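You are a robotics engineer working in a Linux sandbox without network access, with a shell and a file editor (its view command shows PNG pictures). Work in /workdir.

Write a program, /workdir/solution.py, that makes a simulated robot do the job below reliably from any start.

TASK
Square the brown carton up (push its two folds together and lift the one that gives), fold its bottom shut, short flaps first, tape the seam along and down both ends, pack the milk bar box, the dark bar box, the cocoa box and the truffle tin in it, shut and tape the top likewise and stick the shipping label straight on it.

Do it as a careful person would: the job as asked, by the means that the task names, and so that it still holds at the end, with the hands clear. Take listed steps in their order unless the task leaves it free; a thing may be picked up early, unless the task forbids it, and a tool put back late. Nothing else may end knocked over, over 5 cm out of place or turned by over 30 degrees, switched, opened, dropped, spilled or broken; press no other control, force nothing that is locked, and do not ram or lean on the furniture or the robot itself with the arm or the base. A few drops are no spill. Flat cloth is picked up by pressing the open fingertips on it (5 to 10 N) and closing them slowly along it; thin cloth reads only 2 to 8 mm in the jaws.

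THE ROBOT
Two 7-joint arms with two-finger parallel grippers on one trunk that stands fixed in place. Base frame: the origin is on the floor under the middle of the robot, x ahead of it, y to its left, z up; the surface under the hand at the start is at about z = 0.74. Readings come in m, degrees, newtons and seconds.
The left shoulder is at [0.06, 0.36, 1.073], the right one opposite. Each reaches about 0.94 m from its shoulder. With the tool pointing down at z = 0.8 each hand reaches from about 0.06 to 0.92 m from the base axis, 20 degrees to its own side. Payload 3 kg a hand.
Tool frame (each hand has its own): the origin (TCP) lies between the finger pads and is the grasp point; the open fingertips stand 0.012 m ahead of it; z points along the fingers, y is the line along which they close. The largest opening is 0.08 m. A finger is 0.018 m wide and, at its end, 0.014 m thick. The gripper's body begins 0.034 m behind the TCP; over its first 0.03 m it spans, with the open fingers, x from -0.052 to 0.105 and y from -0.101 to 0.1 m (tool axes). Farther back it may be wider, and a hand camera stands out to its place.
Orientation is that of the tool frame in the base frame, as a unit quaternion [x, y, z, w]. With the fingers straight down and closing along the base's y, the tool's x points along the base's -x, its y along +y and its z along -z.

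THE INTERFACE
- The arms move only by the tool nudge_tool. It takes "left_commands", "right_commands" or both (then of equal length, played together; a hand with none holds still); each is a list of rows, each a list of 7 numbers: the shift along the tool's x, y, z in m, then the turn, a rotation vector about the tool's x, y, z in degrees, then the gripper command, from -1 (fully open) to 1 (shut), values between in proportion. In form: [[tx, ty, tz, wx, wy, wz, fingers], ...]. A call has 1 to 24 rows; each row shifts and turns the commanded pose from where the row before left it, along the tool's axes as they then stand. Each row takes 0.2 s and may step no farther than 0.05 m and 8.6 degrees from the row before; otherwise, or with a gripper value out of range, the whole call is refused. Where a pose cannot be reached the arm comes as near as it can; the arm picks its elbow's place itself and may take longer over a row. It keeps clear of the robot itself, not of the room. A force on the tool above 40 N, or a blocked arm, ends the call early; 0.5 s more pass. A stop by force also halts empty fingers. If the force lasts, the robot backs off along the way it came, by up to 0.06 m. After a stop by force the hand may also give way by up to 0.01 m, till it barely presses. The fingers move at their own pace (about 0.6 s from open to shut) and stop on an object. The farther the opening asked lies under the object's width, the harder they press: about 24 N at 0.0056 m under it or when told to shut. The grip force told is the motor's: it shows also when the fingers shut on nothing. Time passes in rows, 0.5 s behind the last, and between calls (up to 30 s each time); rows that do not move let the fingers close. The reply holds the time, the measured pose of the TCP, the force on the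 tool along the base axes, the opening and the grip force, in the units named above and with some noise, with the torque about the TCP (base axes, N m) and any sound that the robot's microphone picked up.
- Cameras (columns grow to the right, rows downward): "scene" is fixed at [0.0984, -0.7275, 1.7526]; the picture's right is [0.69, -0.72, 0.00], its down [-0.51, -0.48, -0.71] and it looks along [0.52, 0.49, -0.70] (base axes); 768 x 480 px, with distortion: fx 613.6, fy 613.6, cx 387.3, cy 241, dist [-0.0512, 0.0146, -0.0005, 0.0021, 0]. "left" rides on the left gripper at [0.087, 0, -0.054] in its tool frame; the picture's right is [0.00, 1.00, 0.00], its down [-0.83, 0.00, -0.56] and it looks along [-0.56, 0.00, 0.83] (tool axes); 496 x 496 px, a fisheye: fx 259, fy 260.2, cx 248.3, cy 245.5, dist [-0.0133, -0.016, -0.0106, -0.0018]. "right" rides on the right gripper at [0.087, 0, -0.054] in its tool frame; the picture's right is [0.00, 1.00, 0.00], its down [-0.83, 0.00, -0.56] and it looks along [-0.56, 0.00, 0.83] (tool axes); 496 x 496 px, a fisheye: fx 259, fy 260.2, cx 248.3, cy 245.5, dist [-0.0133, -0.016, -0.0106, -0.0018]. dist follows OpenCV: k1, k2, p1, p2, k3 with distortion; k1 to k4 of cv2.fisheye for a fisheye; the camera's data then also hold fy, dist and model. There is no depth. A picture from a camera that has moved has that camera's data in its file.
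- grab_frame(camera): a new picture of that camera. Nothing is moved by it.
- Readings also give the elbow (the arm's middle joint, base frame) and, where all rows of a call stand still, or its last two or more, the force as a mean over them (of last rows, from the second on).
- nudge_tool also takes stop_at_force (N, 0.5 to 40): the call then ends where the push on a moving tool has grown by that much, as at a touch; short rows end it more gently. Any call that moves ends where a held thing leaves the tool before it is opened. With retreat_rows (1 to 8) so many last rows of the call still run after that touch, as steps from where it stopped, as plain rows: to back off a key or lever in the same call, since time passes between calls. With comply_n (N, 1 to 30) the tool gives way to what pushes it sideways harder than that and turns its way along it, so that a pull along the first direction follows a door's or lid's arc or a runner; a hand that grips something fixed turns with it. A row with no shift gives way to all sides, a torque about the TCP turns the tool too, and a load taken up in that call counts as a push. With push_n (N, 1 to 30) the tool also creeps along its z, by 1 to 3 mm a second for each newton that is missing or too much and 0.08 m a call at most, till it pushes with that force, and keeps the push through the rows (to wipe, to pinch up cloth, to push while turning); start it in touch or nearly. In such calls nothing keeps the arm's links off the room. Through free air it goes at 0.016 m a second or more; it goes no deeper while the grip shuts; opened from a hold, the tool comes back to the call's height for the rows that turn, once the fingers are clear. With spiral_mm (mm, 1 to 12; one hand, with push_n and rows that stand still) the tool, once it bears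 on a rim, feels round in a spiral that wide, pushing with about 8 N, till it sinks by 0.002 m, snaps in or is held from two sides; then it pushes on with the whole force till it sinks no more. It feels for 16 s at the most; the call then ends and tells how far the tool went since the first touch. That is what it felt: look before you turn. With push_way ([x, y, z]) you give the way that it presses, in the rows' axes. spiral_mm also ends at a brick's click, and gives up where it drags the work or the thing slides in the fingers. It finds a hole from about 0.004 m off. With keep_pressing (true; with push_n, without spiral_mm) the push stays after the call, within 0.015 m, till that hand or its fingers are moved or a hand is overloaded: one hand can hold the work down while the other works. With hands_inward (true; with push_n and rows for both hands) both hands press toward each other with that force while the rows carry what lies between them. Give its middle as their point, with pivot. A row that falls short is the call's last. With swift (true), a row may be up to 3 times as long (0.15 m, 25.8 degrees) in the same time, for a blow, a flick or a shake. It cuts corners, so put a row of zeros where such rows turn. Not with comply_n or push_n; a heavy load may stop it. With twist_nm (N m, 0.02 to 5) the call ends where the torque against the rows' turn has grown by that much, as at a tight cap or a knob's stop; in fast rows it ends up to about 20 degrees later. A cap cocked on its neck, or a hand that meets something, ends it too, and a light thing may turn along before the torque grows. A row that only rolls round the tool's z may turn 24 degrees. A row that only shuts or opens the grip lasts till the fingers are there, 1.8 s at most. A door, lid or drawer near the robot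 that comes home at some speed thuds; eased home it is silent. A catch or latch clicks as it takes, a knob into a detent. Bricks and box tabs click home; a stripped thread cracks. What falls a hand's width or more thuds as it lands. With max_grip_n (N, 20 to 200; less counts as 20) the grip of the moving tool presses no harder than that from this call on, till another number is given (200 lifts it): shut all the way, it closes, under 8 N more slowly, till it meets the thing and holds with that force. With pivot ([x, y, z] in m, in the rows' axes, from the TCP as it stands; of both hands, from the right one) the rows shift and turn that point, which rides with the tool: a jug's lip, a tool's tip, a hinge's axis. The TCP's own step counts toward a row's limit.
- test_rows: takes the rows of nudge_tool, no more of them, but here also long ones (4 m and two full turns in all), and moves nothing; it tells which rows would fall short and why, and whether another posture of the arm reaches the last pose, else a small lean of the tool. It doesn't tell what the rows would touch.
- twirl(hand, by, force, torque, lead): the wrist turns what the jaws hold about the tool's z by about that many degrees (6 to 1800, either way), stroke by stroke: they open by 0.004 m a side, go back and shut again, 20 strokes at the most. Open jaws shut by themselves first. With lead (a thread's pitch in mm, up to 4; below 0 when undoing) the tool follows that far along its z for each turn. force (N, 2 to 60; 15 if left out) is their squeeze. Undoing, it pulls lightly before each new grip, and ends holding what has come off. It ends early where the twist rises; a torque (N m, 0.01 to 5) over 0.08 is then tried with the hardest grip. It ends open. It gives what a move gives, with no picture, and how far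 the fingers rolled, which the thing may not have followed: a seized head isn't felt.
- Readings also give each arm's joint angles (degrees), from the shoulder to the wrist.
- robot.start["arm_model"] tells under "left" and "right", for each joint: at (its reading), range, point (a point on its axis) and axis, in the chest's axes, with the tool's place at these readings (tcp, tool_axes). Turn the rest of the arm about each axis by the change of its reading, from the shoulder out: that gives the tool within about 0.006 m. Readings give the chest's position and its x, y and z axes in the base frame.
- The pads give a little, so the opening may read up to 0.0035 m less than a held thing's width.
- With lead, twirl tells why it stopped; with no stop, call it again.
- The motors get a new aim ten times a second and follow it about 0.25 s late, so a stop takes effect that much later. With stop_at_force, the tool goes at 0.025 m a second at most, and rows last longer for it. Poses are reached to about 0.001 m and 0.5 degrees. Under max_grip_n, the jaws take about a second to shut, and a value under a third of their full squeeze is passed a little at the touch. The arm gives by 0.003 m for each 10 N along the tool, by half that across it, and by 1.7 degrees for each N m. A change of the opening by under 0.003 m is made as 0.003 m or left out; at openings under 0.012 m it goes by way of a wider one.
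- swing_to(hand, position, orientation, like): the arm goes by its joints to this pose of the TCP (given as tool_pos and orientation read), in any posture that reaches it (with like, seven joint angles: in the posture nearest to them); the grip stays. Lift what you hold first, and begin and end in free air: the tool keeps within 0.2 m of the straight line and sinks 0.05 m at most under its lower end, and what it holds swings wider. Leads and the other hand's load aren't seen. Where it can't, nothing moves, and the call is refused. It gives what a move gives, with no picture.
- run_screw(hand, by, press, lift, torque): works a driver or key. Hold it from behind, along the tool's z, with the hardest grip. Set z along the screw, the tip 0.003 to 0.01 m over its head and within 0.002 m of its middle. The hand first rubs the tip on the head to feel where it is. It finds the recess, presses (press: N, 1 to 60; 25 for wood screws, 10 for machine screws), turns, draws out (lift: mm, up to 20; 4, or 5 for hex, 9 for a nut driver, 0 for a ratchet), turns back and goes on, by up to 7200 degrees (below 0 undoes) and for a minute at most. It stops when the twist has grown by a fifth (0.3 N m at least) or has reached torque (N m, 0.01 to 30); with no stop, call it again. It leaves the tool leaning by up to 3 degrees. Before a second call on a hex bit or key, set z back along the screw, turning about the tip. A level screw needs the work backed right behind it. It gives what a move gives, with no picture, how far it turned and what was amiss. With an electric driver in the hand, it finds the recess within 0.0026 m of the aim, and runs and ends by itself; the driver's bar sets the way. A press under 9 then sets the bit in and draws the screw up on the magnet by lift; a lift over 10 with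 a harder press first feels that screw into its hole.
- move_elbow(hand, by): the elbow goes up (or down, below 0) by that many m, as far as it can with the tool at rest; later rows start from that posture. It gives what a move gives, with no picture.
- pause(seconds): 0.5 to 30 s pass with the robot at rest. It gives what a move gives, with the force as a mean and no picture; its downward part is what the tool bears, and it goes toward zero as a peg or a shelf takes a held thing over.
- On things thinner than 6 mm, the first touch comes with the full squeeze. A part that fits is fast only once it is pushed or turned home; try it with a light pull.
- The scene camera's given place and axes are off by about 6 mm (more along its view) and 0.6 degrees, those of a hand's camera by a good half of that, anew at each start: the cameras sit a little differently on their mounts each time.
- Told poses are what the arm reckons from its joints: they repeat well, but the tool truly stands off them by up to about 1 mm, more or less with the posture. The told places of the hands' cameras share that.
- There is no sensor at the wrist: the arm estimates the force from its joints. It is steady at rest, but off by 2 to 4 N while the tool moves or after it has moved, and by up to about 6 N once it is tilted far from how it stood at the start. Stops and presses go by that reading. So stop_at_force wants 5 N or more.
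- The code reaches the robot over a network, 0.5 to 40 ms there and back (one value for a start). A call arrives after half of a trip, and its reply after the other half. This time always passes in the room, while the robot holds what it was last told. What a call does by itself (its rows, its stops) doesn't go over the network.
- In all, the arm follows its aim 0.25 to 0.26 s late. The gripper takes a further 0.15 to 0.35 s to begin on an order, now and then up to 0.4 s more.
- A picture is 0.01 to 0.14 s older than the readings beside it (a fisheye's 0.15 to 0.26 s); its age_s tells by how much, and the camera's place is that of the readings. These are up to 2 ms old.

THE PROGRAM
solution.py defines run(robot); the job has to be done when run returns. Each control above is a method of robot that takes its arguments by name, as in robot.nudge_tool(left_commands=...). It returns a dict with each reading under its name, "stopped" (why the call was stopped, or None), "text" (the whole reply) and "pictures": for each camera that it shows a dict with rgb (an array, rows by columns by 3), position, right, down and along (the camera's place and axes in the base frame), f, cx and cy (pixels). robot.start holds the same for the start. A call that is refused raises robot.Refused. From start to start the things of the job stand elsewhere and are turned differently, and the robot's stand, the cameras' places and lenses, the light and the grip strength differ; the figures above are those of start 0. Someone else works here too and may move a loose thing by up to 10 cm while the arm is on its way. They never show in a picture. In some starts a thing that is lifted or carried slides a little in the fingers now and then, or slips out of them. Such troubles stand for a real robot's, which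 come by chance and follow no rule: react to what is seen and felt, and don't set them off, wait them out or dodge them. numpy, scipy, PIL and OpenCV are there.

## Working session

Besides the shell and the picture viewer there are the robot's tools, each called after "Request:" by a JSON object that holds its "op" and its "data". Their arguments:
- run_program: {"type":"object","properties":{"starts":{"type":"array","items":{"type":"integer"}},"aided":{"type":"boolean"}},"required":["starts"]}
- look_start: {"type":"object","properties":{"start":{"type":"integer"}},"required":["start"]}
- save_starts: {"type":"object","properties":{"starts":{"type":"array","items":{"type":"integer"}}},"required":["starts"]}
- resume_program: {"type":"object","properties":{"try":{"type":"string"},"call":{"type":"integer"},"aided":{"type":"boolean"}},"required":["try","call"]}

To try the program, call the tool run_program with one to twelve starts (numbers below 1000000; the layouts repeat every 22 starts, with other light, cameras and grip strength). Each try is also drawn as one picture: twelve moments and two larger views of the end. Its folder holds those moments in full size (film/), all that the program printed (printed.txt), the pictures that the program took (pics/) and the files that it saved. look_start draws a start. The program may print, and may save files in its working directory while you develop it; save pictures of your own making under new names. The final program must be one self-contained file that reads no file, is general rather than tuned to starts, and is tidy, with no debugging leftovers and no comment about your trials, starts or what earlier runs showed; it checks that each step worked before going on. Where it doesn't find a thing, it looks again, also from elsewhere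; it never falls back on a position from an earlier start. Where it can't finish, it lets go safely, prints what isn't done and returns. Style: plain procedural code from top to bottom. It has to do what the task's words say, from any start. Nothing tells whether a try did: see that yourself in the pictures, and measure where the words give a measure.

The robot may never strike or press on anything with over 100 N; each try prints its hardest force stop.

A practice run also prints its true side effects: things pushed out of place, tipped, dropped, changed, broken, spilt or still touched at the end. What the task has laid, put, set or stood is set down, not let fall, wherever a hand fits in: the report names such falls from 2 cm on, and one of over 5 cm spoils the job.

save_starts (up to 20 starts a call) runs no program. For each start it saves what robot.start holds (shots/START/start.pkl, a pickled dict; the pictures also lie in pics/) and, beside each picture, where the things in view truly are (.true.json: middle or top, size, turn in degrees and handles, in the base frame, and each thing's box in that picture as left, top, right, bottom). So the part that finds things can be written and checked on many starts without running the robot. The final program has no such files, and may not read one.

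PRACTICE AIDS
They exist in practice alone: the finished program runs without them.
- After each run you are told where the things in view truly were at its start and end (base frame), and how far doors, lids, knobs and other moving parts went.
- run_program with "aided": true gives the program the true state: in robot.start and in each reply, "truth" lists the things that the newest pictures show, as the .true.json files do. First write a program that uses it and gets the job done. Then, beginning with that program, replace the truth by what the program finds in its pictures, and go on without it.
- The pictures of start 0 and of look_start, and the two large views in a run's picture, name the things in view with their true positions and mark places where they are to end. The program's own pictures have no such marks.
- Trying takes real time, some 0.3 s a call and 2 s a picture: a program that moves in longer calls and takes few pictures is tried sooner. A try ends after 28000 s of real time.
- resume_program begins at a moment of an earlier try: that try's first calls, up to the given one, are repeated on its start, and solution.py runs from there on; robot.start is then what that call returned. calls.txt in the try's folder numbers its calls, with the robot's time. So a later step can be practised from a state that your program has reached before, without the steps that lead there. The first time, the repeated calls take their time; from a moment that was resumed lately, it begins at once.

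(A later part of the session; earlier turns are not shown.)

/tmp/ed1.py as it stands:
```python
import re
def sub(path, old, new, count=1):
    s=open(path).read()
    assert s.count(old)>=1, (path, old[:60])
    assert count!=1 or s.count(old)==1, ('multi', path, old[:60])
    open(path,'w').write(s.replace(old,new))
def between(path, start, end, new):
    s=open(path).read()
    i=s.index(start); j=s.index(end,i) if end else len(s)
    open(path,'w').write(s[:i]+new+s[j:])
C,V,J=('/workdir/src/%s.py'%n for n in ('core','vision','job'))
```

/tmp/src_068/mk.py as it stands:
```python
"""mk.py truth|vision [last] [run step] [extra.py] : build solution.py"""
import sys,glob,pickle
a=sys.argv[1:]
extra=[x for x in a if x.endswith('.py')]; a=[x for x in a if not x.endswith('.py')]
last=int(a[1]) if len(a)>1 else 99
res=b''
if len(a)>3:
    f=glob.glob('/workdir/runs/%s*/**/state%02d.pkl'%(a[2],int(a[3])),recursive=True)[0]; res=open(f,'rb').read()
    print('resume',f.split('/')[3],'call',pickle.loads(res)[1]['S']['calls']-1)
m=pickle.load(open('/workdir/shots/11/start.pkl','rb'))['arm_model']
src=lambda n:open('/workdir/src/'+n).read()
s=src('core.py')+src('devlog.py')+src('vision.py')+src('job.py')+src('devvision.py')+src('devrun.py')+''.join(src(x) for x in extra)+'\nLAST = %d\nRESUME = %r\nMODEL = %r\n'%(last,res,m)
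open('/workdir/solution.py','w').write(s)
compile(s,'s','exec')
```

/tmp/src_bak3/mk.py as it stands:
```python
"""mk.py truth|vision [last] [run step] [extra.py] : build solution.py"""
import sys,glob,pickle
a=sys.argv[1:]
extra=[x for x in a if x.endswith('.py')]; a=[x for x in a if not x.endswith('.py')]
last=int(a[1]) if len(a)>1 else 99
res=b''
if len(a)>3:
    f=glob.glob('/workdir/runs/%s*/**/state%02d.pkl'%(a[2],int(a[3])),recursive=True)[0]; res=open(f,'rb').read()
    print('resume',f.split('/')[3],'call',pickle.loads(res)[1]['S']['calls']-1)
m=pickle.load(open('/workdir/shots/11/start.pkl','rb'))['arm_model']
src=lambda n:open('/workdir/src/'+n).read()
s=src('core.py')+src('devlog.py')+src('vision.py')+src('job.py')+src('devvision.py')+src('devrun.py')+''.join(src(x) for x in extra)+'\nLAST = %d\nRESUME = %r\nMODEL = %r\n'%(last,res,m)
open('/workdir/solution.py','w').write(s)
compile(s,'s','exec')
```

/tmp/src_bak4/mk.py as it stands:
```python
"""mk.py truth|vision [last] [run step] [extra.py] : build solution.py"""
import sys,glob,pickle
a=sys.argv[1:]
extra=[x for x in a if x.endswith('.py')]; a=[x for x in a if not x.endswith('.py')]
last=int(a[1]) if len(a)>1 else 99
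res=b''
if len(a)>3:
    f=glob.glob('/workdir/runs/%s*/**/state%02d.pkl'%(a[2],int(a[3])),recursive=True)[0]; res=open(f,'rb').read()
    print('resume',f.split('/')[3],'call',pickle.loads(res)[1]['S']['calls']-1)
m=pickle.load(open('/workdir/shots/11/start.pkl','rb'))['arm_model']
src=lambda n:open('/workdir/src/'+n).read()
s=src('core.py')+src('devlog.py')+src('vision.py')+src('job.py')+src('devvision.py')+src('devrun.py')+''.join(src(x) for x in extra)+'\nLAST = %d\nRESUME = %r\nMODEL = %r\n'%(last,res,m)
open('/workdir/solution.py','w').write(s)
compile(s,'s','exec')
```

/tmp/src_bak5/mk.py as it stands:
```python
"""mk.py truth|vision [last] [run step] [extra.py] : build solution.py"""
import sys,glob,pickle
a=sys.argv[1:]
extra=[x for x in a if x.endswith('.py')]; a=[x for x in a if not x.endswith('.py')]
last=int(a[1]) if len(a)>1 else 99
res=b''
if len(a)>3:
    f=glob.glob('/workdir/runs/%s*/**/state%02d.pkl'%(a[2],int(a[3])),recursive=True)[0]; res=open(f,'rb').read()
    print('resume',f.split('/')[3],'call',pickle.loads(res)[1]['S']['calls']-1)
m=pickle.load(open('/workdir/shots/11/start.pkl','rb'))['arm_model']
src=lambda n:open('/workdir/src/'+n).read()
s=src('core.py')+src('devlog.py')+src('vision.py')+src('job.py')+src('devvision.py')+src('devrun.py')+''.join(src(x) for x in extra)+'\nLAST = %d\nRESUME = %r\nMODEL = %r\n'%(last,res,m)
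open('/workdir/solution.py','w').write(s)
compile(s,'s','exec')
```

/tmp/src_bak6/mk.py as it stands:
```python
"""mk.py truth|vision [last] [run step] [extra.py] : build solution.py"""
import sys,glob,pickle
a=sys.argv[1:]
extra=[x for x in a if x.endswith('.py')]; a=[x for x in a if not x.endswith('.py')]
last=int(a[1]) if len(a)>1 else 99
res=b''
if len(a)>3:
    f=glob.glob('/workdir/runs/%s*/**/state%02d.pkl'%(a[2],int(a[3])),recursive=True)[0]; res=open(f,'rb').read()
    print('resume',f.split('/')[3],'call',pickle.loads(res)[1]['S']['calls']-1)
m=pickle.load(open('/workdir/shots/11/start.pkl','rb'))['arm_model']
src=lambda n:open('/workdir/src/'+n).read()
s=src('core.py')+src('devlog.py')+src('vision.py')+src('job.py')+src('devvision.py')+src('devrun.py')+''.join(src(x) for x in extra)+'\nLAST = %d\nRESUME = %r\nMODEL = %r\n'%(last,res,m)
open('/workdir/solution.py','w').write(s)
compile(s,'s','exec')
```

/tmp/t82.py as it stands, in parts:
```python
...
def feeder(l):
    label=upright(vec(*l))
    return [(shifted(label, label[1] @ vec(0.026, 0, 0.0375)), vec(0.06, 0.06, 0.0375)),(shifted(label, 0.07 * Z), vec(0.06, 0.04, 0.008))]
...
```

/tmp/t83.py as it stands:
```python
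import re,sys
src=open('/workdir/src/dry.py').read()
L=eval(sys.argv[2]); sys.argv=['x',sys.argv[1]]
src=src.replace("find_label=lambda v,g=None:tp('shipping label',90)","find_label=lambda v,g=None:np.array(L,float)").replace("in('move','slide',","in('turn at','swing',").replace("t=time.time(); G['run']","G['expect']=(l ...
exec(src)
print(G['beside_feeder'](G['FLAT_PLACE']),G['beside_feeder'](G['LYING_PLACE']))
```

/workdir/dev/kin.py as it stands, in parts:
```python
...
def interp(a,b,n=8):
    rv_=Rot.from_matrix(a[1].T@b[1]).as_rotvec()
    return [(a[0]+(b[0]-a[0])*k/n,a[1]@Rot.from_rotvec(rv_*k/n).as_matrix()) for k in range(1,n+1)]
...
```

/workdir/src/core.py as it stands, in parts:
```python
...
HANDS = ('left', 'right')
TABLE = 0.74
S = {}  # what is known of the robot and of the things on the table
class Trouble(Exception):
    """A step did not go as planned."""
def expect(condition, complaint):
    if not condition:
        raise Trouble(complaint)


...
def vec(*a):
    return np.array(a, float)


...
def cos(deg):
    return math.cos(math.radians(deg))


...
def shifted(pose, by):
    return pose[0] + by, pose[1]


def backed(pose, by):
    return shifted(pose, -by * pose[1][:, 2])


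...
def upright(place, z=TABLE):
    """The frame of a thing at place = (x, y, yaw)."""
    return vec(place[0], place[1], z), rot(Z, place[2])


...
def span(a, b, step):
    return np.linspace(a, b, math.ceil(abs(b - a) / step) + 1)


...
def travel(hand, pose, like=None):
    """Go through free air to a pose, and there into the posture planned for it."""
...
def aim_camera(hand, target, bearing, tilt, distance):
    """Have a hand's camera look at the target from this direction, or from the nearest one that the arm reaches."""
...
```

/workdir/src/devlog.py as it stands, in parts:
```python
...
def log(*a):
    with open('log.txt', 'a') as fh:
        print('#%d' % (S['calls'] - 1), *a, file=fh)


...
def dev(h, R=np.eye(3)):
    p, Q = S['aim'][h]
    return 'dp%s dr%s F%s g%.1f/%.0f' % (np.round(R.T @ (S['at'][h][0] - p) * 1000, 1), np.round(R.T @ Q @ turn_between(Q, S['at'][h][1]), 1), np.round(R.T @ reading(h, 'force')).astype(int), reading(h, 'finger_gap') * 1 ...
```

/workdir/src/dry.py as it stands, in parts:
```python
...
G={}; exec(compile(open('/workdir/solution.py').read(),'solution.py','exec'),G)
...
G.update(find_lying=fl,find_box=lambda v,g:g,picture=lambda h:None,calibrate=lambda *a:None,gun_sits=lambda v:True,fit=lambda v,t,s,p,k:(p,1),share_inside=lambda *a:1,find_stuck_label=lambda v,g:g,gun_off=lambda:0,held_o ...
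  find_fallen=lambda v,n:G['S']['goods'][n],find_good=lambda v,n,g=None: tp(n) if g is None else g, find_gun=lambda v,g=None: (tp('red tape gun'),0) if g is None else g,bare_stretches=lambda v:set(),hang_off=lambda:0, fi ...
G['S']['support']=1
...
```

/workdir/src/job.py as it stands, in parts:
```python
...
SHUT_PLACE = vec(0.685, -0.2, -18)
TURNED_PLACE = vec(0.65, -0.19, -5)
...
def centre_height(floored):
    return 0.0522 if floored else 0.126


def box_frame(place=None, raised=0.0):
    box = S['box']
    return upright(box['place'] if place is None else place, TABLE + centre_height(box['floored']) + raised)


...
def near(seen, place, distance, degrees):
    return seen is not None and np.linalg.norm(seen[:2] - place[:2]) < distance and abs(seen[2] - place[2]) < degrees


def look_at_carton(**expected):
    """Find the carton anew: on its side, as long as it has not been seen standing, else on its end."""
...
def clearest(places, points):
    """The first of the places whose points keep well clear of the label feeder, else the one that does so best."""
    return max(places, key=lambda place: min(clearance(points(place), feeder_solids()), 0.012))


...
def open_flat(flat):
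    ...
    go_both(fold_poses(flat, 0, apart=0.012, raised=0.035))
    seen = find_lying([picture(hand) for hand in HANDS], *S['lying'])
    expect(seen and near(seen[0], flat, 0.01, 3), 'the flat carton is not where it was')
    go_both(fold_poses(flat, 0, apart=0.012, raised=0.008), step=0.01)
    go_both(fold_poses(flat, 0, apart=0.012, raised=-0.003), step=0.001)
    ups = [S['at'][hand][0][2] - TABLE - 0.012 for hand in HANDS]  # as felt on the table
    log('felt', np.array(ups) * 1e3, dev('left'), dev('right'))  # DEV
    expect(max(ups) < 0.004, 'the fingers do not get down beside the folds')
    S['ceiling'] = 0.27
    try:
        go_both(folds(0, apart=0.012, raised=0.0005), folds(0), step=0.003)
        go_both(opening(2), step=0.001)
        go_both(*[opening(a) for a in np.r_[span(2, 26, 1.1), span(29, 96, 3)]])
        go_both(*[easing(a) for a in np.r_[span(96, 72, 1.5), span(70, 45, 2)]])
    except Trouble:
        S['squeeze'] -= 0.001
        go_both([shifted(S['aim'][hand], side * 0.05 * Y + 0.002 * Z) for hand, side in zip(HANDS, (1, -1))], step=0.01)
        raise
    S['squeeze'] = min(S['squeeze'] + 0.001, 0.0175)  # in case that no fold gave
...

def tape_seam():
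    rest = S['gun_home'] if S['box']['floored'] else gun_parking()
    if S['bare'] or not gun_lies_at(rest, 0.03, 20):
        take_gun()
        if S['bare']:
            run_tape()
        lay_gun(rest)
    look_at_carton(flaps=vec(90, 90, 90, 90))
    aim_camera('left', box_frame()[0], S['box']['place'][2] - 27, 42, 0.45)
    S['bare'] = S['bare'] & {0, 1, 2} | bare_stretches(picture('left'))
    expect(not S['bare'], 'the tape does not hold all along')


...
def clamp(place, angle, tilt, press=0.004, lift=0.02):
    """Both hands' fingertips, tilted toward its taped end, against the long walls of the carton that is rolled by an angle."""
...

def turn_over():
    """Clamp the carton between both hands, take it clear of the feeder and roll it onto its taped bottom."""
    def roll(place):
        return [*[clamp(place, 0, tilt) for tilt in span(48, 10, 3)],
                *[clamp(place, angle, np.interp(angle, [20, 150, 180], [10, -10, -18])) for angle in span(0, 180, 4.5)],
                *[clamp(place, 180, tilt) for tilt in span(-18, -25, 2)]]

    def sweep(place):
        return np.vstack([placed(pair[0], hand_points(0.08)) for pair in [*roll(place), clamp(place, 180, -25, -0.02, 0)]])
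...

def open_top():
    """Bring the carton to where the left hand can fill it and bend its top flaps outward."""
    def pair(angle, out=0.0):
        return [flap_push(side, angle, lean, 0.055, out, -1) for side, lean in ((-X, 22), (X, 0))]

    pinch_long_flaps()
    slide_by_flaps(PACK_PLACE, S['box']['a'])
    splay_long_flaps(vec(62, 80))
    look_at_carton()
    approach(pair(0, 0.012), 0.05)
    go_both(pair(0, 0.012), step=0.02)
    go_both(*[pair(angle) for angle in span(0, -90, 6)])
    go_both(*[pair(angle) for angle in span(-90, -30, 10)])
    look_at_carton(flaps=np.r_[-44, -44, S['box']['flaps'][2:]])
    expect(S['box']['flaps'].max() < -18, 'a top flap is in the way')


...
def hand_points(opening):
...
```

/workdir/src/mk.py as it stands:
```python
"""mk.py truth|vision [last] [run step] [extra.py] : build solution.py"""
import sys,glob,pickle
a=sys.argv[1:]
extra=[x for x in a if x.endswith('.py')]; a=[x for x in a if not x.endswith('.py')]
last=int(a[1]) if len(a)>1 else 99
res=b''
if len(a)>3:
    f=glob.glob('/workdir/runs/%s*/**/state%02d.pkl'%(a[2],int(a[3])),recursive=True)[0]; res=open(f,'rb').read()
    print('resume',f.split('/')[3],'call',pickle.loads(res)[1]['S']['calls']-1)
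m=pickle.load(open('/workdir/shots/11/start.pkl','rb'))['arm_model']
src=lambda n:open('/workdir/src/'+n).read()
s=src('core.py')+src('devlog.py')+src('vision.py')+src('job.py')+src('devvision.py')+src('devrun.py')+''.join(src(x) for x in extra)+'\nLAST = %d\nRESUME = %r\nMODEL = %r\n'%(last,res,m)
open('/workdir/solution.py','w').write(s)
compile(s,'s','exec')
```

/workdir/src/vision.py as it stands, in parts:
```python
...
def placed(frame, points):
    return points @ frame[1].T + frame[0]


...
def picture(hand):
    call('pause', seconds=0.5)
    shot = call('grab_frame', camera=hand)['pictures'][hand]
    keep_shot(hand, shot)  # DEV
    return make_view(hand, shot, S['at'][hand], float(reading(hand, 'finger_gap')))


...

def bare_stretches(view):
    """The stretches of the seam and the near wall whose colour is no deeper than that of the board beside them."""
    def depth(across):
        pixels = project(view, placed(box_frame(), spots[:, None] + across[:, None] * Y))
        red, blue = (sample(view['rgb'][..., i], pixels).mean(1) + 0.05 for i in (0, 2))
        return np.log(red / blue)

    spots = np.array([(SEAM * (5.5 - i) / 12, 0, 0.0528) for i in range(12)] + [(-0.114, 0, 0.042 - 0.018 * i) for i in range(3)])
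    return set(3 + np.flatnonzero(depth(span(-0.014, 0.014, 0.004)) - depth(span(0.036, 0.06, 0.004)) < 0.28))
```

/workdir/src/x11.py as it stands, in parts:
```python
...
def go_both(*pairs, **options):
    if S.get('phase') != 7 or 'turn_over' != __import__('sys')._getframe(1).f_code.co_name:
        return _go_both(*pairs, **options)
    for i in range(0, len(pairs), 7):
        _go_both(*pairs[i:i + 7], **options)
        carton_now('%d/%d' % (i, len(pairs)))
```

```bash
cd /workdir; cut -c1-230 runs/102_start10/log.txt | grep -v MOVED | head -24
```

```text
#328 === step 7 turning the carton over t=524
#328 turn at [ 0.65 -0.19 -5.  ]
#332 0/1 centre [ 0.68  -0.199  0.866] hands [ 0.678 -0.2    0.871] age 0 0 flap [0.666, -0.235, 0.917] dp[-0.1 -1.   1.3] dr[ 0.1 -0.3 -0.1] F[1 1 2] g80.1/0 dp[-1.1  0.5  0. ] dr[0.3 0.2 0.1] F[-1  0  0] g80.1/0
#334 0/1 centre [ 0.68  -0.201  0.866] hands [ 0.678 -0.2    0.87 ] age 0 0 flap [0.666, -0.236, 0.917] dp[2.5 3.2 0.8] dr[ 0.2 -0.4  0. ] F[3 7 3] g80.1/0 dp[-2.1 -3.8 -0.2] dr[-0.1  0.3  0.1] F[-5 -8 -1] g80.1/0
#334 clamp 8.1 dp[2.5 3.2 0.8] dr[ 0.2 -0.4  0. ] F[3 7 3] g80.1/0 dp[-2.1 -3.8 -0.2] dr[-0.1  0.3  0.1] F[-5 -8 -1] g80.1/0
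#336 0/1 centre [ 0.68  -0.2    0.866] hands [ 0.679 -0.199  0.891] age 0 0 flap [0.666, -0.236, 0.917] dp[2.5 3.6 0.6] dr[ 0.2 -0.3  0.1] F[2 5 1] g80.1/0 dp[-1.4 -3.5  0.7] dr[-0.   0.1  0.2] F[-3 -8 -1] g80.1/0
#338 0/11 centre [ 0.682 -0.198  0.866] hands [ 0.662 -0.194  0.89 ] age 0 0 flap [0.673, -0.235, 0.917] dp[2.3 3.2 0.6] dr[ 0.1 -0.4  0.1] F[3 7 2] g80.1/0 dp[-1.5 -4.1  0.3] dr[-0.3  0.2  0.1] F[-2 -9 -1] g80.1/0
#340 7/11 centre [ 0.684 -0.194  0.866] hands [ 0.651 -0.19   0.89 ] age 0 0 flap [0.678, -0.232, 0.917] dp[2.2 3.3 0.5] dr[ 0.  -0.4 -0.1] F[3 7 1] g80.1/0 dp[-1.  -3.9  0.7] dr[-0.2  0.  -0. ] F[-1 -9  0] g80.1/0
#340 clamp 7.5 dp[2.2 3.3 0.5] dr[ 0.  -0.4 -0.1] F[3 7 1] g80.1/0 dp[-1.  -3.9  0.7] dr[-0.2  0.  -0. ] F[-1 -9  0] g80.1/0
#342 0/60 centre [ 0.684 -0.194  0.866] hands [ 0.651 -0.191  0.886] age 0 0 flap [0.678, -0.232, 0.917] dp[2.1 3.  0.5] dr[ 0.1 -0.3  0.2] F[0 8 1] g80.1/0 dp[-0.7 -4.6  0.6] dr[-0.1  0.2  0. ] F[ -2 -10   0] g80.1/0
#344 7/60 centre [ 0.684 -0.194  0.866] hands [ 0.651 -0.191  0.88 ] age 0 0 flap [0.678, -0.232, 0.917] dp[1.8 3.4 0.4] dr[ 0.3 -0.2  0.2] F[1 8 3] g80.1/0 dp[-0.6 -4.6  0.1] dr[ 0.1 -0.   0.1] F[ -2 -10   1] g80.1/0
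#346 14/60 centre [ 0.676 -0.192  0.897] hands [ 0.648 -0.19   0.919] age 0 0 flap [0.688, -0.233, 0.945] dp[1.9 3.9 0.7] dr[-0.3 -0.4  0.3] F[0 8 3] g80.1/0 dp[-1.  -3.8  0.6] dr[-0.1 -0.1  0.1] F[ -2 -10  -2] g80.1/0
#348 21/60 centre [ 0.677 -0.192  0.903] hands [ 0.645 -0.189  0.921] age 0 0 flap [0.696, -0.232, 0.948] dp[3.2 4.4 3.5] dr[ 0.1 -0.6  0.9] F[2 8 7] g79.6/0 dp[-1.9 -4.3  0.8] dr[ 0.8 -0.1  0.6] F[ -6 -10   3] g80.1/0
#350 28/60 centre [ 0.682 -0.189  0.887] hands [ 0.642 -0.19   0.875] age 0 0 flap [0.69, -0.227, 0.937] dp[2.4 4.6 2.6] dr[-0.3 -0.6  0.4] F[ 0 10  9] g80.1/0 dp[-1.8 -5.7 -0.3] dr[ 0.1 -0.   0.4] F[ -3 -13  -2] g79.9/0
#352 35/60 centre [ 0.692 -0.193  0.895] hands [ 0.642 -0.189  0.891] age 0 0 flap [0.704, -0.232, 0.943] dp[2.2 3.9 1.7] dr[-0.3 -0.5  0.1] F[0 9 3] g80.1/0 dp[-1.8 -4.2  0.7] dr[ 0.  -0.2  0.2] F[ -2 -10  -2] g79.9/0
#354 42/60 centre [ 0.694 -0.194  0.892] hands [ 0.645 -0.19   0.869] age 0 0 flap [0.703, -0.234, 0.941] dp[1.4 3.5 1.8] dr[-0.3 -0.6  0.4] F[1 9 6] g80.1/0 dp[-1.4 -4.1  0.4] dr[ 0.2 -0.   0. ] F[-4 -9  1] g80.1/0
#355 >> stopped in row 6 (left hand): the force on the tool passed its limit at 40 N (the readings are from after the stop); the commanded pose is now the measured one
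#355 TROUBLE expect:23 < go:188 < go_both:202 < go_both:2090 < turn_over:1490 < attempt:1950 a move was stopped: stopped in row 6 (left hand): the force on the tool passed its limit at 40 N (the readings are from after the stop); 
#355 dp[0. 0. 0.] dr[0. 0. 0.] F[-2  1  1] g80.1/0 [ 3 57 31 87 78 46 31] dp[0. 0. 0.] dr[0. 0. 0.] F[-2 -2 -1] g80.1/0 [ -1  39  -9 111  84  83  19]
#356 KB=90 KT=0 FB=90 FT=1 LB=90 LT=-0 LW=88 RB=90 {'milk ': ([0.744, 0.084, 0.758], 76.0, 0), 'dark ': ([0.602, 0.084, 0.758], -44.0, 0), 'cocoa': ([0.665, 0.183, 0.758], -142.0, 0), 'truff': ([0.87, 0.154, 0.758], -60.0, 0), 'br
#369 box (0.682 -0.193 -5) e(-2.6 -0.3 0.2) q0.95 a88 [82 82 87 86] true a88 [90, 90, 90, 90]
#369 turn at [ 0.65 -0.19 -5.  ]
#370 swing left [ 0.692 -0.076  1.04 ] [ -3  41  42  83  16  46 -77] [ 28  34  -1  81  48  56 -92]
#374 0/1 centre [ 0.684 -0.193  0.866] hands [ 0.681 -0.193  0.869] age 0 0 flap [0.678, -0.231, 0.917] dp[-0.2  0.4 -0.8] dr[ 0.1  0.1 -0.1] F[1 0 0] g80.1/0 dp[-1.5  0.6 -0.8] dr[-0.   0.6 -0.3] F[-2  0  0] g80.1/0
```

```bash
cd /workdir; cat > /tmp/e.py <<'EOF'
exec(open('/tmp/ed1.py').read())
between(J, "def turn_over():", "def open_top():", '''def close_in(tilt, likes):
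    """Both hands come down beside the long walls of the upturned carton and clamp it."""
    wide = clamp(S['box']['place'], 0, tilt, -0.03, 0)
    S['jaws'].update(left=0.08, right=0.08)
    for hand, pose, like in zip(HANDS, wide, likes):
        travel(hand, shifted(backed(pose, 0.02), 0.2 * cos(tilt) * Z), like=like)
    go_both(wide)
    go_both(clamp(S['box']['place'], 0, tilt, lift=0), step=0.004)
    spread, asked = (np.linalg.norm(poses['left'][0] - poses['right'][0]) for poses in (S['at'], S['aim']))
    log('clamp %.1f' % (1e3 * (spread - asked)), dev('left'), dev('right'))  # DEV
    expect(spread - asked > 0.003, 'the carton is not between the hands')


def shove_carton(goal):
    """Guide the upturned carton sideways between both hands, which stand steep enough to pass over the feeder."""
    start = S['box']['place']
    close_in(48, ((28, 55, 0, 60, 45, 61, -101), (1, 18, 0, 122, 65, 42, -124)))
    go_both(*[clamp(start + (goal - start) * k, 0, 48, lift=0) for k in span(0, 1, 0.07)])
    go_both(clamp(goal, 0, 48, -0.02, 0), step=0.005)
    look_at_carton(place=goal)
    expect(near(S['box']['place'], goal, 0.025, 5), 'the carton has not come along')


def turn_over():
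    """Clamp the long walls between both hands' fingertips and roll the carton, clear of the feeder, onto its taped bottom."""
    def roll(start, goal):
        return [*[clamp(start + (goal - start) * angle / 180, angle, np.interp(angle, [20, 160], [10, -10])) for angle in span(0, 180, 4.5)],
                *[clamp(goal, 180, tilt) for tilt in span(-10, -25, 2)]]

    def sweep(aside):
        start, goal = SHUT_PLACE + aside, TURNED_PLACE + aside
        pairs = [clamp(start, 0, 10, -0.03, 0), *roll(start, goal), clamp(goal, 180, -25, -0.02, 0)]
        return np.vstack([placed(left, hand_points(0.08)) for left, _ in pairs])

    if S['box']['floored']:
        return
    aside = clearest([k * vec(0, -0.02, 4) for k in range(6)], sweep)
    log('turn at', aside)  # DEV
    if aside.any() and not near(S['box']['place'], SHUT_PLACE + aside, 0.025, 5):
        shove_carton(SHUT_PLACE + aside)
    start, goal = S['box']['place'], TURNED_PLACE + aside
    close_in(10, ((18, 60, 13, 66, 61, 68, -119), (-9, 22, 2, 128, 89, 61, -147)))
    go_both(clamp(start, 0, 10), step=0.005)
    go_both(*roll(start, goal))
    go_both(clamp(goal, 180, -25, lift=0.001), step=0.004)
    go_both(clamp(goal, 180, -25, -0.02, 0.001), step=0.005)
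    go_both([backed(S['aim'][hand], 0.04) for hand in HANDS])
    look_at_carton(place=goal, floored=True, flaps=vec(0, 0, 0, 0))
    if len(look_at_seam(floored=False)) < 7:
        S['box'].update(floored=False, flaps=vec(90, 90, 90, 90))
        raise Trouble('the carton has not turned over')
    S['ceiling'] = 0.2


''')
sub(J, """    aim_camera('left', box_frame()[0], S['box']['place'][2] - 27, 42, 0.45)
    S['bare'] = S['bare'] & {0, 1, 2} | bare_stretches(picture('left'))
""", """    S['bare'] = S['bare'] & {0, 1, 2} | look_at_seam(S['box']['floored'])
""")
sub(J, "def tape_seam():", '''def look_at_seam(floored):
    """The stretches that show no tape, on top of the carton as it stands before or after being turned over."""
    frame = upright(S['box']['place'], TABLE + centre_height(floored))
    aim_camera('left', frame[0], S['box']['place'][2] - 27, 42, 0.45)
    return bare_stretches(picture('left'), frame)


def tape_seam():''')
sub(V, "def bare_stretches(view):", "def bare_stretches(view, frame):")
sub(V, "placed(box_frame(), spots[:, None]", "placed(frame, spots[:, None]")
sub(V, "    return set(3 + np.flatnonzero(", "    log('seam', (depth(span(-0.014, 0.014, 0.004)) - depth(span(0.036, 0.06, 0.004))).round(1))  # DEV\n    return set(3 + np.flatnonzero(")
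sub(J, """    look_at_carton(place=goal, floored=True, flaps=vec(0, 0, 0, 0))
""", """    S['ceiling'] = 0.2
    look_at_carton(place=goal, floored=True, flaps=vec(0, 0, 0, 0))
""")
sub(J, """        raise Trouble('the carton has not turned over')
    S['ceiling'] = 0.2
""", """        raise Trouble('the carton has not turned over')
""")
sub('/workdir/src/dry.py', "bare_stretches=lambda v:set()", "bare_stretches=lambda v,f:set(range(15)) if G['S']['phase']==7 else set()")
EOF
python3 /tmp/e.py; python3 src/mk.py vision; sed -i "s/^print(G\['beside.*/print(G['beside_feeder'](G['FLAT_PLACE']))/" /tmp/t83.py; for L in "(0.88,0.1,0)" "(0.77,0.013,3)" "(0.76,-0.05,0)" "(0.8,-0.05,-20)" "(0.849,-0.039,-10)" "(0.83,0.075,-3)"; do echo "== $L"; sed "s/^exec(src)/src=src.replace(\"t=time.time(); G['run']\",\"G['LAST']=9;t=time.time(); G['run']\");exec(src)/" /tmp/t83.py > /tmp/t84.py; python3 /tmp/t84.py 4 "$L" 2>&1 | cut -c1-170 | awk '/turn at/{f=1} f' | head -8; done
```

```text
== (0.88,0.1,0)
turn at [ 0. -0.  0.]
swing right [ 0.641 -0.335  1.061] [  10   14  -29  121   87   87 -133] [ -16   12    0  121   83   82 -133]
swing left [ 0.493 -0.016  1.099] [-26  -2  66 117   3  55  -6] [ 40   0   0 117   0  55  -4]
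The carton is packed, taped and labelled.
cpu 4.1
[ 0.65 -0.21  5.  ]
== (0.77,0.013,3)
turn at [ 0.   -0.06 12.  ]
swing left [ 0.727 -0.07   1.019] [  4  53  35  60  14  66 -87] [ 24  49   0  58  44  72 -97]
swing right [ 0.67  -0.401  1.061] [   1   29  -30  100   81  107 -132] [ -21   26   -2  100   72   98 -130]
swing left [ 0.493 -0.016  1.099] [-25  -2  65 117   3  55  -6] [ 40   0   0 117   0  55  -4]
The carton is packed, taped and labelled.
cpu 2.0
[ 0.65 -0.22  5.  ]
== (0.76,-0.05,0)
turn at [ 0.  -0.1 20. ]
swing left [ 0.493 -0.016  1.099] [-56   5  98 117  -6  55   0] [ 40   0   0 117   0  55  -4]
The carton is packed, taped and labelled.
cpu 2.2
[ 0.65 -0.29  5.  ]
== (0.8,-0.05,-20)
turn at [ 0.   -0.08 16.  ]
swing right [ 0.68  -0.421  1.061] [  -2   35  -29   91   79  113 -131] [ -23   31   -2   92   69  103 -128]
swing left [ 0.493 -0.016  1.099] [-40  -5  79 117   6  55  -8] [ 40   0   0 117   0  55  -4]
The carton is packed, taped and labelled.
cpu 2.3
[ 0.65 -0.28  5.  ]
== (0.849,-0.039,-10)
turn at [ 0. -0.  0.]
swing left [ 0.729 -0.065  1.061] [  -6   60   45   62   44   69 -105] [   8   53   17   61   68   79 -111]
swing right [ 0.641 -0.335  1.061] [  10   14  -29  121   87   87 -133] [ -16   12    0  121   83   82 -133]
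swing left [ 0.493 -0.016  1.099] [-23  -1  63 117   2  55  -6] [ 40   0   0 117   0  55  -4]
The carton is packed, taped and labelled.
cpu 2.1
[ 0.65 -0.21  5.  ]
== (0.83,0.075,-3)
turn at [ 0. -0.  0.]
swing left [ 0.729 -0.065  1.061] [  -6   60   45   62   44   69 -105] [   8   53   17   61   68   79 -111]
swing right [ 0.641 -0.335  1.061] [  10   14  -29  121   87   87 -133] [ -16   12    0  121   83   82 -133]
swing left [ 0.493 -0.016  1.099] [-23  -1  63 117   2  55  -6] [ 40   0   0 117   0  55  -4]
The carton is packed, taped and labelled.
cpu 1.8
[ 0.65 -0.21  5.  ]
```

```bash
cd /workdir; cat > src/x12.py <<'EOF'


_clearest = clearest


def clearest(places, points):
    real = S['label']
    if real[0] > 0.8:
        S['label'] = vec(0.76, -0.05, 0) if real[1] > 0.1 else vec(0.8, -0.05, -20) if real[1] > 0 else real
    place = _clearest(places, points)
    S['label'] = real
    return place
EOF
python3 src/mk.py vision 9 x12.py
```

```text
(no output)
```

Request:
{"op": "run_program", "data": {"starts": [20,10,4,7], "aided": true}}

```text
start 20: the program ran to its end; ended at 692 s after 419 calls; force stops 0; side effects: none; picture: runs/103_start20/film.png
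truly, at the start (base frame, m): brown carton middle [0.702, -0.209, 0.742], turned -99.0 degrees; milk bar box middle [0.655, 0.274, 0.758], turned -174.0 degrees; brown carton inside top [0.658, -0.202, 0.818], turned -99.0 degrees; dark bar box middle [0.67, 0.136, 0.758], turned 54.0 degrees; cocoa box middle [0.809, 0.252, 0.758], turned 133.0 degrees; truffle tin middle [0.666, 0.011, 0.758], turned 23.0 degrees; shipping label middle [0.77, 0.013, 0.815], turned -87.0 degrees; brown carton left bottom flap middle [0.623, -0.161, 0.748], turned to 0.0 degrees (shut 90.0, open 0.0); brown carton front bottom flap middle [0.614, -0.195, 0.742], turned to 0.0 degrees (shut 90.0, open 0.0); brown carton back bottom flap middle [0.59, -0.343, 0.751], turned to 0.0 degrees (shut 90.0, open 0.0); brown carton left wall middle [0.707, -0.175, 0.748], turned to 2.0 degrees (shut 90.0, open 0.0); brown carton back wall middle [0.677, -0.357, 0.751], turned to 178.0 degrees (shut 90.0, open 0.0); brown carton left top flap middle [0.791, -0.188, 0.748], turned to 0.0 degrees (shut 90.0, open 0.0); brown carton front top flap middle [0.789, -0.224, 0.742], turned to 0.0 degrees (shut 90.0, open 0.0); brown carton back top flap middle [0.765, -0.372, 0.751], turned to 0.0 degrees (shut 90.0, open 0.0); label feeder middle [0.796, 0.014, 0.777], turned -87.0 degrees
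truly, at the end (base frame, m): brown carton middle [0.597, -0.23, 0.792], turned 142.0 degrees; milk bar box middle [0.655, 0.274, 0.758], turned -174.0 degrees; brown carton inside top [0.644, -0.17, 0.748], turned 142.0 degrees; dark bar box middle [0.67, 0.136, 0.758], turned 54.0 degrees; cocoa box middle [0.812, 0.246, 0.758], turned 103.0 degrees; truffle tin middle [0.583, 0.177, 0.758], turned 24.0 degrees; shipping label middle [0.77, 0.013, 0.815], turned -87.0 degrees; brown carton right top flap middle [0.531, -0.084, 0.866], turned to -44.7 degrees (shut 90.0, open 0.0); brown carton front top flap middle [0.582, -0.249, 0.873], turned to -39.4 degrees (shut 90.0, open 0.0); brown carton back top flap middle [0.698, -0.091, 0.876], turned to -29.0 degrees (shut 90.0, open 0.0); brown carton right wall middle [0.553, -0.099, 0.792], turned to 87.4 degrees (shut 90.0, open 0.0); brown carton left top flap middle [0.751, -0.252, 0.867], turned to -43.9 degrees (shut 90.0, open 0.0); brown carton back wall middle [0.686, -0.105, 0.792], turned to 92.6 degrees (shut 90.0, open 0.0); brown carton right bottom flap middle [0.584, -0.121, 0.746], turned to 89.8 degrees (shut 90.0, open 0.0); brown carton left wall middle [0.73, -0.236, 0.792], turned to 87.4 degrees (shut 90.0, open 0.0); brown carton front bottom flap middle [0.62, -0.2, 0.742], turned to 90.1 degrees (shut 90.0, open 0.0)
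truly, parts that move: brown carton left bottom flap turns from 90 (shut) to 0 (open) degrees: 0 at the start, -0.8 to 122.9 on the way, 89.8 at the end; brown carton front bottom flap turns from 90 (shut) to 0 (open) degrees: 0 at the start, -61.5 to 90.3 on the way, 90.1 at the end; brown carton back bottom flap turns from 90 (shut) to 0 (open) degrees: 0 at the start, -61.3 to 90.3 on the way, 90.1 at the end; brown carton left wall turns from 90 (shut) to 0 (open) degrees: 2 at the start, 2 to 135 on the way, 87.4 at the end; brown carton back wall turns from 90 (shut) to 0 (open) degrees: 178 at the start, 45 to 178 on the way, 92.6 at the end; brown carton left top flap turns from 90 (shut) to 0 (open) degrees: 0 at the start, -88.4 to 0.1 on the way, -43.9 at the end; brown carton front top flap turns from 90 (shut) to 0 (open) degrees: 0 at the start, -80.2 to 8.1 on the way, -39.4 at the end; brown carton back top flap turns from 90 (shut) to 0 (open) degrees: 0 at the start, -61.2 to 5.8 on the way, -29 at the end
make_room: a move was stopped: stopped in row 2 (left hand): the held thing left the tool; the commanded pose is now the measured one
tape_seam: a move was stopped: stopped in row 14 (right hand): the held thing left the tool; the commanded pose is now the measured one
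The carton is packed, taped and labelled.

start 10: the program ran to its end; ended at 881 s after 527 calls; force stops 1, the hardest at 40 N; side effects: none; picture: runs/103_start10/film.png
truly, at the start (base frame, m): brown carton middle [0.674, -0.276, 0.742], turned -73.0 degrees; milk bar box middle [0.638, -0.048, 0.758], turned 84.0 degrees; brown carton inside top [0.631, -0.289, 0.818], turned -73.0 degrees; dark bar box middle [0.624, 0.053, 0.758], turned -14.0 degrees; cocoa box middle [0.665, 0.183, 0.758], turned -142.0 degrees; truffle tin middle [0.873, 0.094, 0.758], turned -27.0 degrees; shipping label middle [0.849, -0.039, 0.815], turned -99.0 degrees; brown carton left bottom flap middle [0.583, -0.267, 0.748], turned to 0.0 degrees (shut 90.0, open 0.0); brown carton front bottom flap middle [0.589, -0.302, 0.742], turned to 0.0 degrees (shut 90.0, open 0.0); brown carton back bottom flap middle [0.633, -0.445, 0.751], turned to 0.0 degrees (shut 90.0, open 0.0); brown carton left wall middle [0.664, -0.242, 0.748], turned to 2.0 degrees (shut 90.0, open 0.0); brown carton back wall middle [0.718, -0.419, 0.751], turned to 178.0 degrees (shut 90.0, open 0.0); brown carton right bottom flap middle [0.647, -0.478, 0.744], turned to -0.0 degrees (shut 90.0, open 0.0); brown carton right wall middle [0.728, -0.453, 0.744], turned to 2.0 degrees (shut 90.0, open 0.0); brown carton left top flap middle [0.745, -0.217, 0.748], turned to 0.0 degrees (shut 90.0, open 0.0); brown carton front top flap middle [0.759, -0.25, 0.742], turned to 0.0 degrees (shut 90.0, open 0.0)
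truly, at the end (base frame, m): brown carton middle [0.642, -0.264, 0.866], turned -26.0 degrees; milk bar box middle [0.744, 0.086, 0.758], turned 85.0 degrees; brown carton inside top [0.676, -0.195, 0.911], turned -26.0 degrees; dark bar box middle [0.603, 0.085, 0.758], turned -45.0 degrees; cocoa box middle [0.665, 0.183, 0.758], turned -142.0 degrees; truffle tin middle [0.861, 0.151, 0.758], turned -57.0 degrees; shipping label middle [0.849, -0.039, 0.815], turned -99.0 degrees; brown carton front bottom flap middle [0.659, -0.229, 0.917], turned to 90.2 degrees (shut 90.0, open 0.0); brown carton back bottom flap middle [0.693, -0.16, 0.917], turned to 90.3 degrees (shut 90.0, open 0.0); brown carton back wall middle [0.71, -0.126, 0.866], turned to 90.2 degrees (shut 90.0, open 0.0); brown carton left bottom flap middle [0.61, -0.163, 0.913], turned to 90.0 degrees (shut 90.0, open 0.0); brown carton right bottom flap middle [0.742, -0.227, 0.913], turned to 90.0 degrees (shut 90.0, open 0.0); brown carton left wall middle [0.576, -0.146, 0.866], turned to 89.8 degrees (shut 90.0, open 0.0); brown carton right wall middle [0.777, -0.244, 0.866], turned to 89.8 degrees (shut 90.0, open 0.0); brown carton front top flap middle [0.643, -0.263, 0.778], turned to 1.9 degrees (shut 90.0, open 0.0); brown carton back top flap middle [0.71, -0.127, 0.778], turned to 1.2 degrees (shut 90.0, open 0.0)
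truly, parts that move: brown carton left bottom flap turns from 90 (shut) to 0 (open) degrees: 0 at the start, -0.2 to 123.2 on the way, 90 at the end; brown carton front bottom flap turns from 90 (shut) to 0 (open) degrees: 0 at the start, -61.7 to 90.3 on the way, 90.2 at the end; brown carton back bottom flap turns from 90 (shut) to 0 (open) degrees: 0 at the start, -61.4 to 90.3 on the way, 90.3 at the end; brown carton left wall turns from 90 (shut) to 0 (open) degrees: 2 at the start, 2 to 134.1 on the way, 89.8 at the end; brown carton back wall turns from 90 (shut) to 0 (open) degrees: 178 at the start, 45.9 to 178 on the way, 90.2 at the end; brown carton right bottom flap turns from 90 (shut) to 0 (open) degrees: -0 at the start, -0 to 131.3 on the way, 90 at the end; brown carton right wall turns from 90 (shut) to 0 (open) degrees: 2 at the start, 2 to 134.1 on the way, 89.8 at the end; brown carton left top flap turns from 90 (shut) to 0 (open) degrees: 0 at the start, -0.3 to 0 on the way, -0.2 at the end
tape_seam: a move was stopped: stopped in row 6 (right hand): the held thing left the tool; the commanded pose is now the measured one
tape_seam: a move was stopped: stopped in row 6 (left hand): the force on the tool passed its limit at 40 N (the readings are from after the stop); the commanded pose is now the measured one
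turn_over: a pose is out of reach
turn_over: a pose is out of reach
turn_over: a pose is out of reach
turn_over: a pose is out of reach
turn_over: a pose is out of reach
turn_over: a pose is out of reach
turn_over: a pose is out of reach
turn_over: a pose is out of reach
Not done: turning the carton over, opening its top, packing the milk bar box, packing the dark bar box, packing the cocoa box, packing the truffle tin, folding the short top flaps, sliding the carton back, folding the long top flaps, taping the top, sticking the label on.

start 4: the program ran to its end; ended at 741 s after 492 calls; force stops 1, the hardest at 42 N; side effects: none; picture: runs/103_start4/film.png
truly, at the start (base frame, m): brown carton middle [0.692, -0.07, 0.742], turned -80.0 degrees; milk bar box middle [0.613, 0.117, 0.758], turned 86.0 degrees; brown carton inside top [0.648, -0.077, 0.818], turned -80.0 degrees; dark bar box middle [0.792, 0.14, 0.758], turned -97.0 degrees; cocoa box middle [0.827, 0.309, 0.758], turned -117.0 degrees; truffle tin middle [0.641, 0.265, 0.758], turned -91.0 degrees; shipping label middle [0.927, 0.165, 0.815], turned -89.0 degrees; brown carton back bottom flap middle [0.63, -0.233, 0.751], turned to 0.0 degrees (shut 90.0, open 0.0); brown carton back wall middle [0.718, -0.217, 0.751], turned to 178.0 degrees (shut 90.0, open 0.0); brown carton right bottom flap middle [0.64, -0.266, 0.744], turned to -0.0 degrees (shut 90.0, open 0.0); brown carton right wall middle [0.724, -0.252, 0.744], turned to 2.0 degrees (shut 90.0, open 0.0); brown carton back top flap middle [0.805, -0.202, 0.751], turned to 0.0 degrees (shut 90.0, open 0.0); brown carton front bottom flap middle [0.604, -0.085, 0.742], turned to 0.0 degrees (shut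 90.0, open 0.0); brown carton right top flap middle [0.807, -0.237, 0.744], turned to -0.0 degrees (shut 90.0, open 0.0); brown carton left bottom flap middle [0.602, -0.05, 0.748], turned to 0.0 degrees (shut 90.0, open 0.0); brown carton left wall middle [0.686, -0.035, 0.748], turned to 2.0 degrees (shut 90.0, open 0.0)
truly, at the end (base frame, m): brown carton middle [0.655, -0.378, 0.866], turned 2.0 degrees; milk bar box middle [0.613, 0.117, 0.758], turned 86.0 degrees; brown carton inside top [0.653, -0.301, 0.911], turned 2.0 degrees; dark bar box middle [0.792, 0.14, 0.758], turned -97.0 degrees; cocoa box middle [0.835, 0.322, 0.758], turned -148.0 degrees; truffle tin middle [0.641, 0.265, 0.758], turned -91.0 degrees; shipping label middle [0.927, 0.165, 0.815], turned -89.0 degrees; brown carton left bottom flap middle [0.582, -0.305, 0.913], turned to 89.8 degrees (shut 90.0, open 0.0); brown carton front bottom flap middle [0.654, -0.34, 0.917], turned to 90.1 degrees (shut 90.0, open 0.0); brown carton back bottom flap middle [0.658, -0.263, 0.917], turned to 90.0 degrees (shut 90.0, open 0.0); brown carton back wall middle [0.657, -0.224, 0.866], turned to 92.6 degrees (shut 90.0, open 0.0); brown carton left wall middle [0.544, -0.304, 0.866], turned to 87.4 degrees (shut 90.0, open 0.0); brown carton left top flap middle [0.544, -0.304, 0.782], turned to -0.3 degrees (shut 90.0, open 0.0); brown carton front top flap middle [0.655, -0.378, 0.778], turned to 0.1 degrees (shut 90.0, open 0.0); brown carton back top flap middle [0.657, -0.225, 0.778], turned to 0.8 degrees (shut 90.0, open 0.0)
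truly, parts that move: brown carton back bottom flap turns from 90 (shut) to 0 (open) degrees: 0 at the start, -61.5 to 90.3 on the way, 90 at the end; brown carton back wall turns from 90 (shut) to 0 (open) degrees: 178 at the start, 53.4 to 178 on the way, 92.6 at the end; brown carton right bottom flap turns from 90 (shut) to 0 (open) degrees: -0 at the start, -2.7 to 130.5 on the way, 89.8 at the end; brown carton right wall turns from 90 (shut) to 0 (open) degrees: 2 at the start, 2 to 126.6 on the way, 87.4 at the end; brown carton back top flap turns from 90 (shut) to 0 (open) degrees: 0 at the start, -0.4 to 4 on the way, 0.8 at the end; brown carton front bottom flap turns from 90 (shut) to 0 (open) degrees: 0 at the start, -62.2 to 90.3 on the way, 90.1 at the end; brown carton right top flap turns from 90 (shut) to 0 (open) degrees: -0 at the start, -0 to 0.5 on the way, 0.5 at the end; brown carton left bottom flap turns from 90 (shut) to 0 (open) degrees: 0 at the start, 0 to 123 on the way, 89.8 at the end
erect: a move was stopped: stopped in row 16 (left hand): the force on the tool passed its limit at 42 N (the readings are from after the stop); the commanded pose is now the measured one
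erect: a pose is out of reach
turn_over: the carton has not come along
turn_over: the carton has not come along
turn_over: the carton has not come along
turn_over: the carton has not come along
turn_over: the carton has not come along
turn_over: the carton has not come along
turn_over: the carton has not come along
turn_over: the carton has not come along
Not done: turning the carton over, opening its top, packing the milk bar box, packing the dark bar box, packing the cocoa box, packing the truffle tin, folding the short top flaps, sliding the carton back, folding the long top flaps, taping the top, sticking the label on.

start 7: the program ran to its end; ended at 264 s after 198 calls; force stops 0; side effects: none; picture: runs/103_start7/film.png
truly, at the start (base frame, m): brown carton middle [0.66, -0.052, 0.742], turned -94.0 degrees; milk bar box middle [0.664, 0.132, 0.758], turned 174.0 degrees; brown carton inside top [0.616, -0.049, 0.818], turned -94.0 degrees; dark bar box middle [0.644, 0.29, 0.758], turned 138.0 degrees; cocoa box middle [0.781, 0.165, 0.758], turned -86.0 degrees; truffle tin middle [0.908, 0.221, 0.758], turned 83.0 degrees; shipping label middle [0.891, 0.073, 0.815], turned -84.0 degrees; brown carton back wall middle [0.649, -0.202, 0.751], turned to 178.0 degrees (shut 90.0, open 0.0); brown carton back bottom flap middle [0.561, -0.196, 0.751], turned to 0.0 degrees (shut 90.0, open 0.0); brown carton back top flap middle [0.738, -0.208, 0.751], turned to 0.0 degrees (shut 90.0, open 0.0); brown carton left wall middle [0.663, -0.017, 0.748], turned to 2.0 degrees (shut 90.0, open 0.0); brown carton front bottom flap middle [0.572, -0.046, 0.742], turned to 0.0 degrees (shut 90.0, open 0.0); brown carton front top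 flap middle [0.749, -0.059, 0.742], turned to 0.0 degrees (shut 90.0, open 0.0); brown carton left bottom flap middle [0.578, -0.011, 0.748], turned to 0.0 degrees (shut 90.0, open 0.0); brown carton left top flap middle [0.747, -0.023, 0.748], turned to 0.0 degrees (shut 90.0, open 0.0); label feeder middle [0.917, 0.076, 0.777], turned -84.0 degrees
truly, at the end (base frame, m): brown carton middle [0.631, -0.274, 0.742], turned -84.0 degrees; milk bar box middle [0.664, 0.132, 0.758], turned 174.0 degrees; brown carton inside top [0.586, -0.279, 0.818], turned -84.0 degrees; dark bar box middle [0.644, 0.29, 0.758], turned 138.0 degrees; cocoa box middle [0.781, 0.165, 0.758], turned -86.0 degrees; truffle tin middle [0.858, 0.248, 0.758], turned 83.0 degrees; shipping label middle [0.891, 0.073, 0.815], turned -84.0 degrees; brown carton back bottom flap middle [0.555, -0.417, 0.812], turned to 0.0 degrees (shut 90.0, open 0.0); brown carton back wall middle [0.644, -0.408, 0.812], turned to 153.6 degrees (shut 90.0, open 0.0); brown carton right bottom flap middle [0.563, -0.46, 0.775], turned to -0.0 degrees (shut 90.0, open 0.0); brown carton left bottom flap middle [0.542, -0.239, 0.779], turned to 0.0 degrees (shut 90.0, open 0.0); brown carton back top flap middle [0.732, -0.399, 0.812], turned to 0.0 degrees (shut 90.0, open 0.0); brown carton front bottom flap middle [0.542, -0.283, 0.742], turned to 0.7 degrees (shut 90.0, open 0.0); brown carton left wall middle [0.627, -0.231, 0.779], turned to 26.4 degrees (shut 90.0, open 0.0); brown carton left top flap middle [0.711, -0.223, 0.779], turned to 0.2 degrees (shut 90.0, open 0.0); brown carton front top flap middle [0.719, -0.266, 0.742], turned to 0.2 degrees (shut 90.0, open 0.0)
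truly, parts that move: brown carton back wall turns from 90 (shut) to 0 (open) degrees: 178 at the start, 96.3 to 178 on the way, 153.6 at the end; brown carton back bottom flap turns from 90 (shut) to 0 (open) degrees: 0 at the start, 0 to 0 on the way, 0 at the end; brown carton back top flap turns from 90 (shut) to 0 (open) degrees: 0 at the start, 0 to 0 on the way, 0 at the end; brown carton left wall turns from 90 (shut) to 0 (open) degrees: 2 at the start, 2 to 83.7 on the way, 26.4 at the end; brown carton front bottom flap turns from 90 (shut) to 0 (open) degrees: 0 at the start, 0 to 0.7 on the way, 0.7 at the end; brown carton front top flap turns from 90 (shut) to 0 (open) degrees: 0 at the start, 0 to 0.2 on the way, 0.2 at the end; brown carton left bottom flap turns from 90 (shut) to 0 (open) degrees: 0 at the start, 0 to 0 on the way, 0 at the end; brown carton left top flap turns from 90 (shut) to 0 (open) degrees: 0 at the start, 0 to 0.2 on the way, 0.2 at the end
erect: a pose is out of reach
erect: the right arm cannot reach a pose
erect: the right arm cannot reach a pose
erect: the right arm cannot reach a pose
erect: the right arm cannot reach a pose
erect: the right arm cannot reach a pose
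erect: the right arm cannot reach a pose
erect: the right arm cannot reach a pose
Not done: opening the carton, squaring it up, folding the short bottom flaps, folding the long bottom flaps, taping the bottom, turning the carton over, opening its top, packing the milk bar box, packing the dark bar box, packing the cocoa box, packing the truffle tin, folding the short top flaps, sliding the carton back, folding the long top flaps, taping the top, sticking the label on.
```

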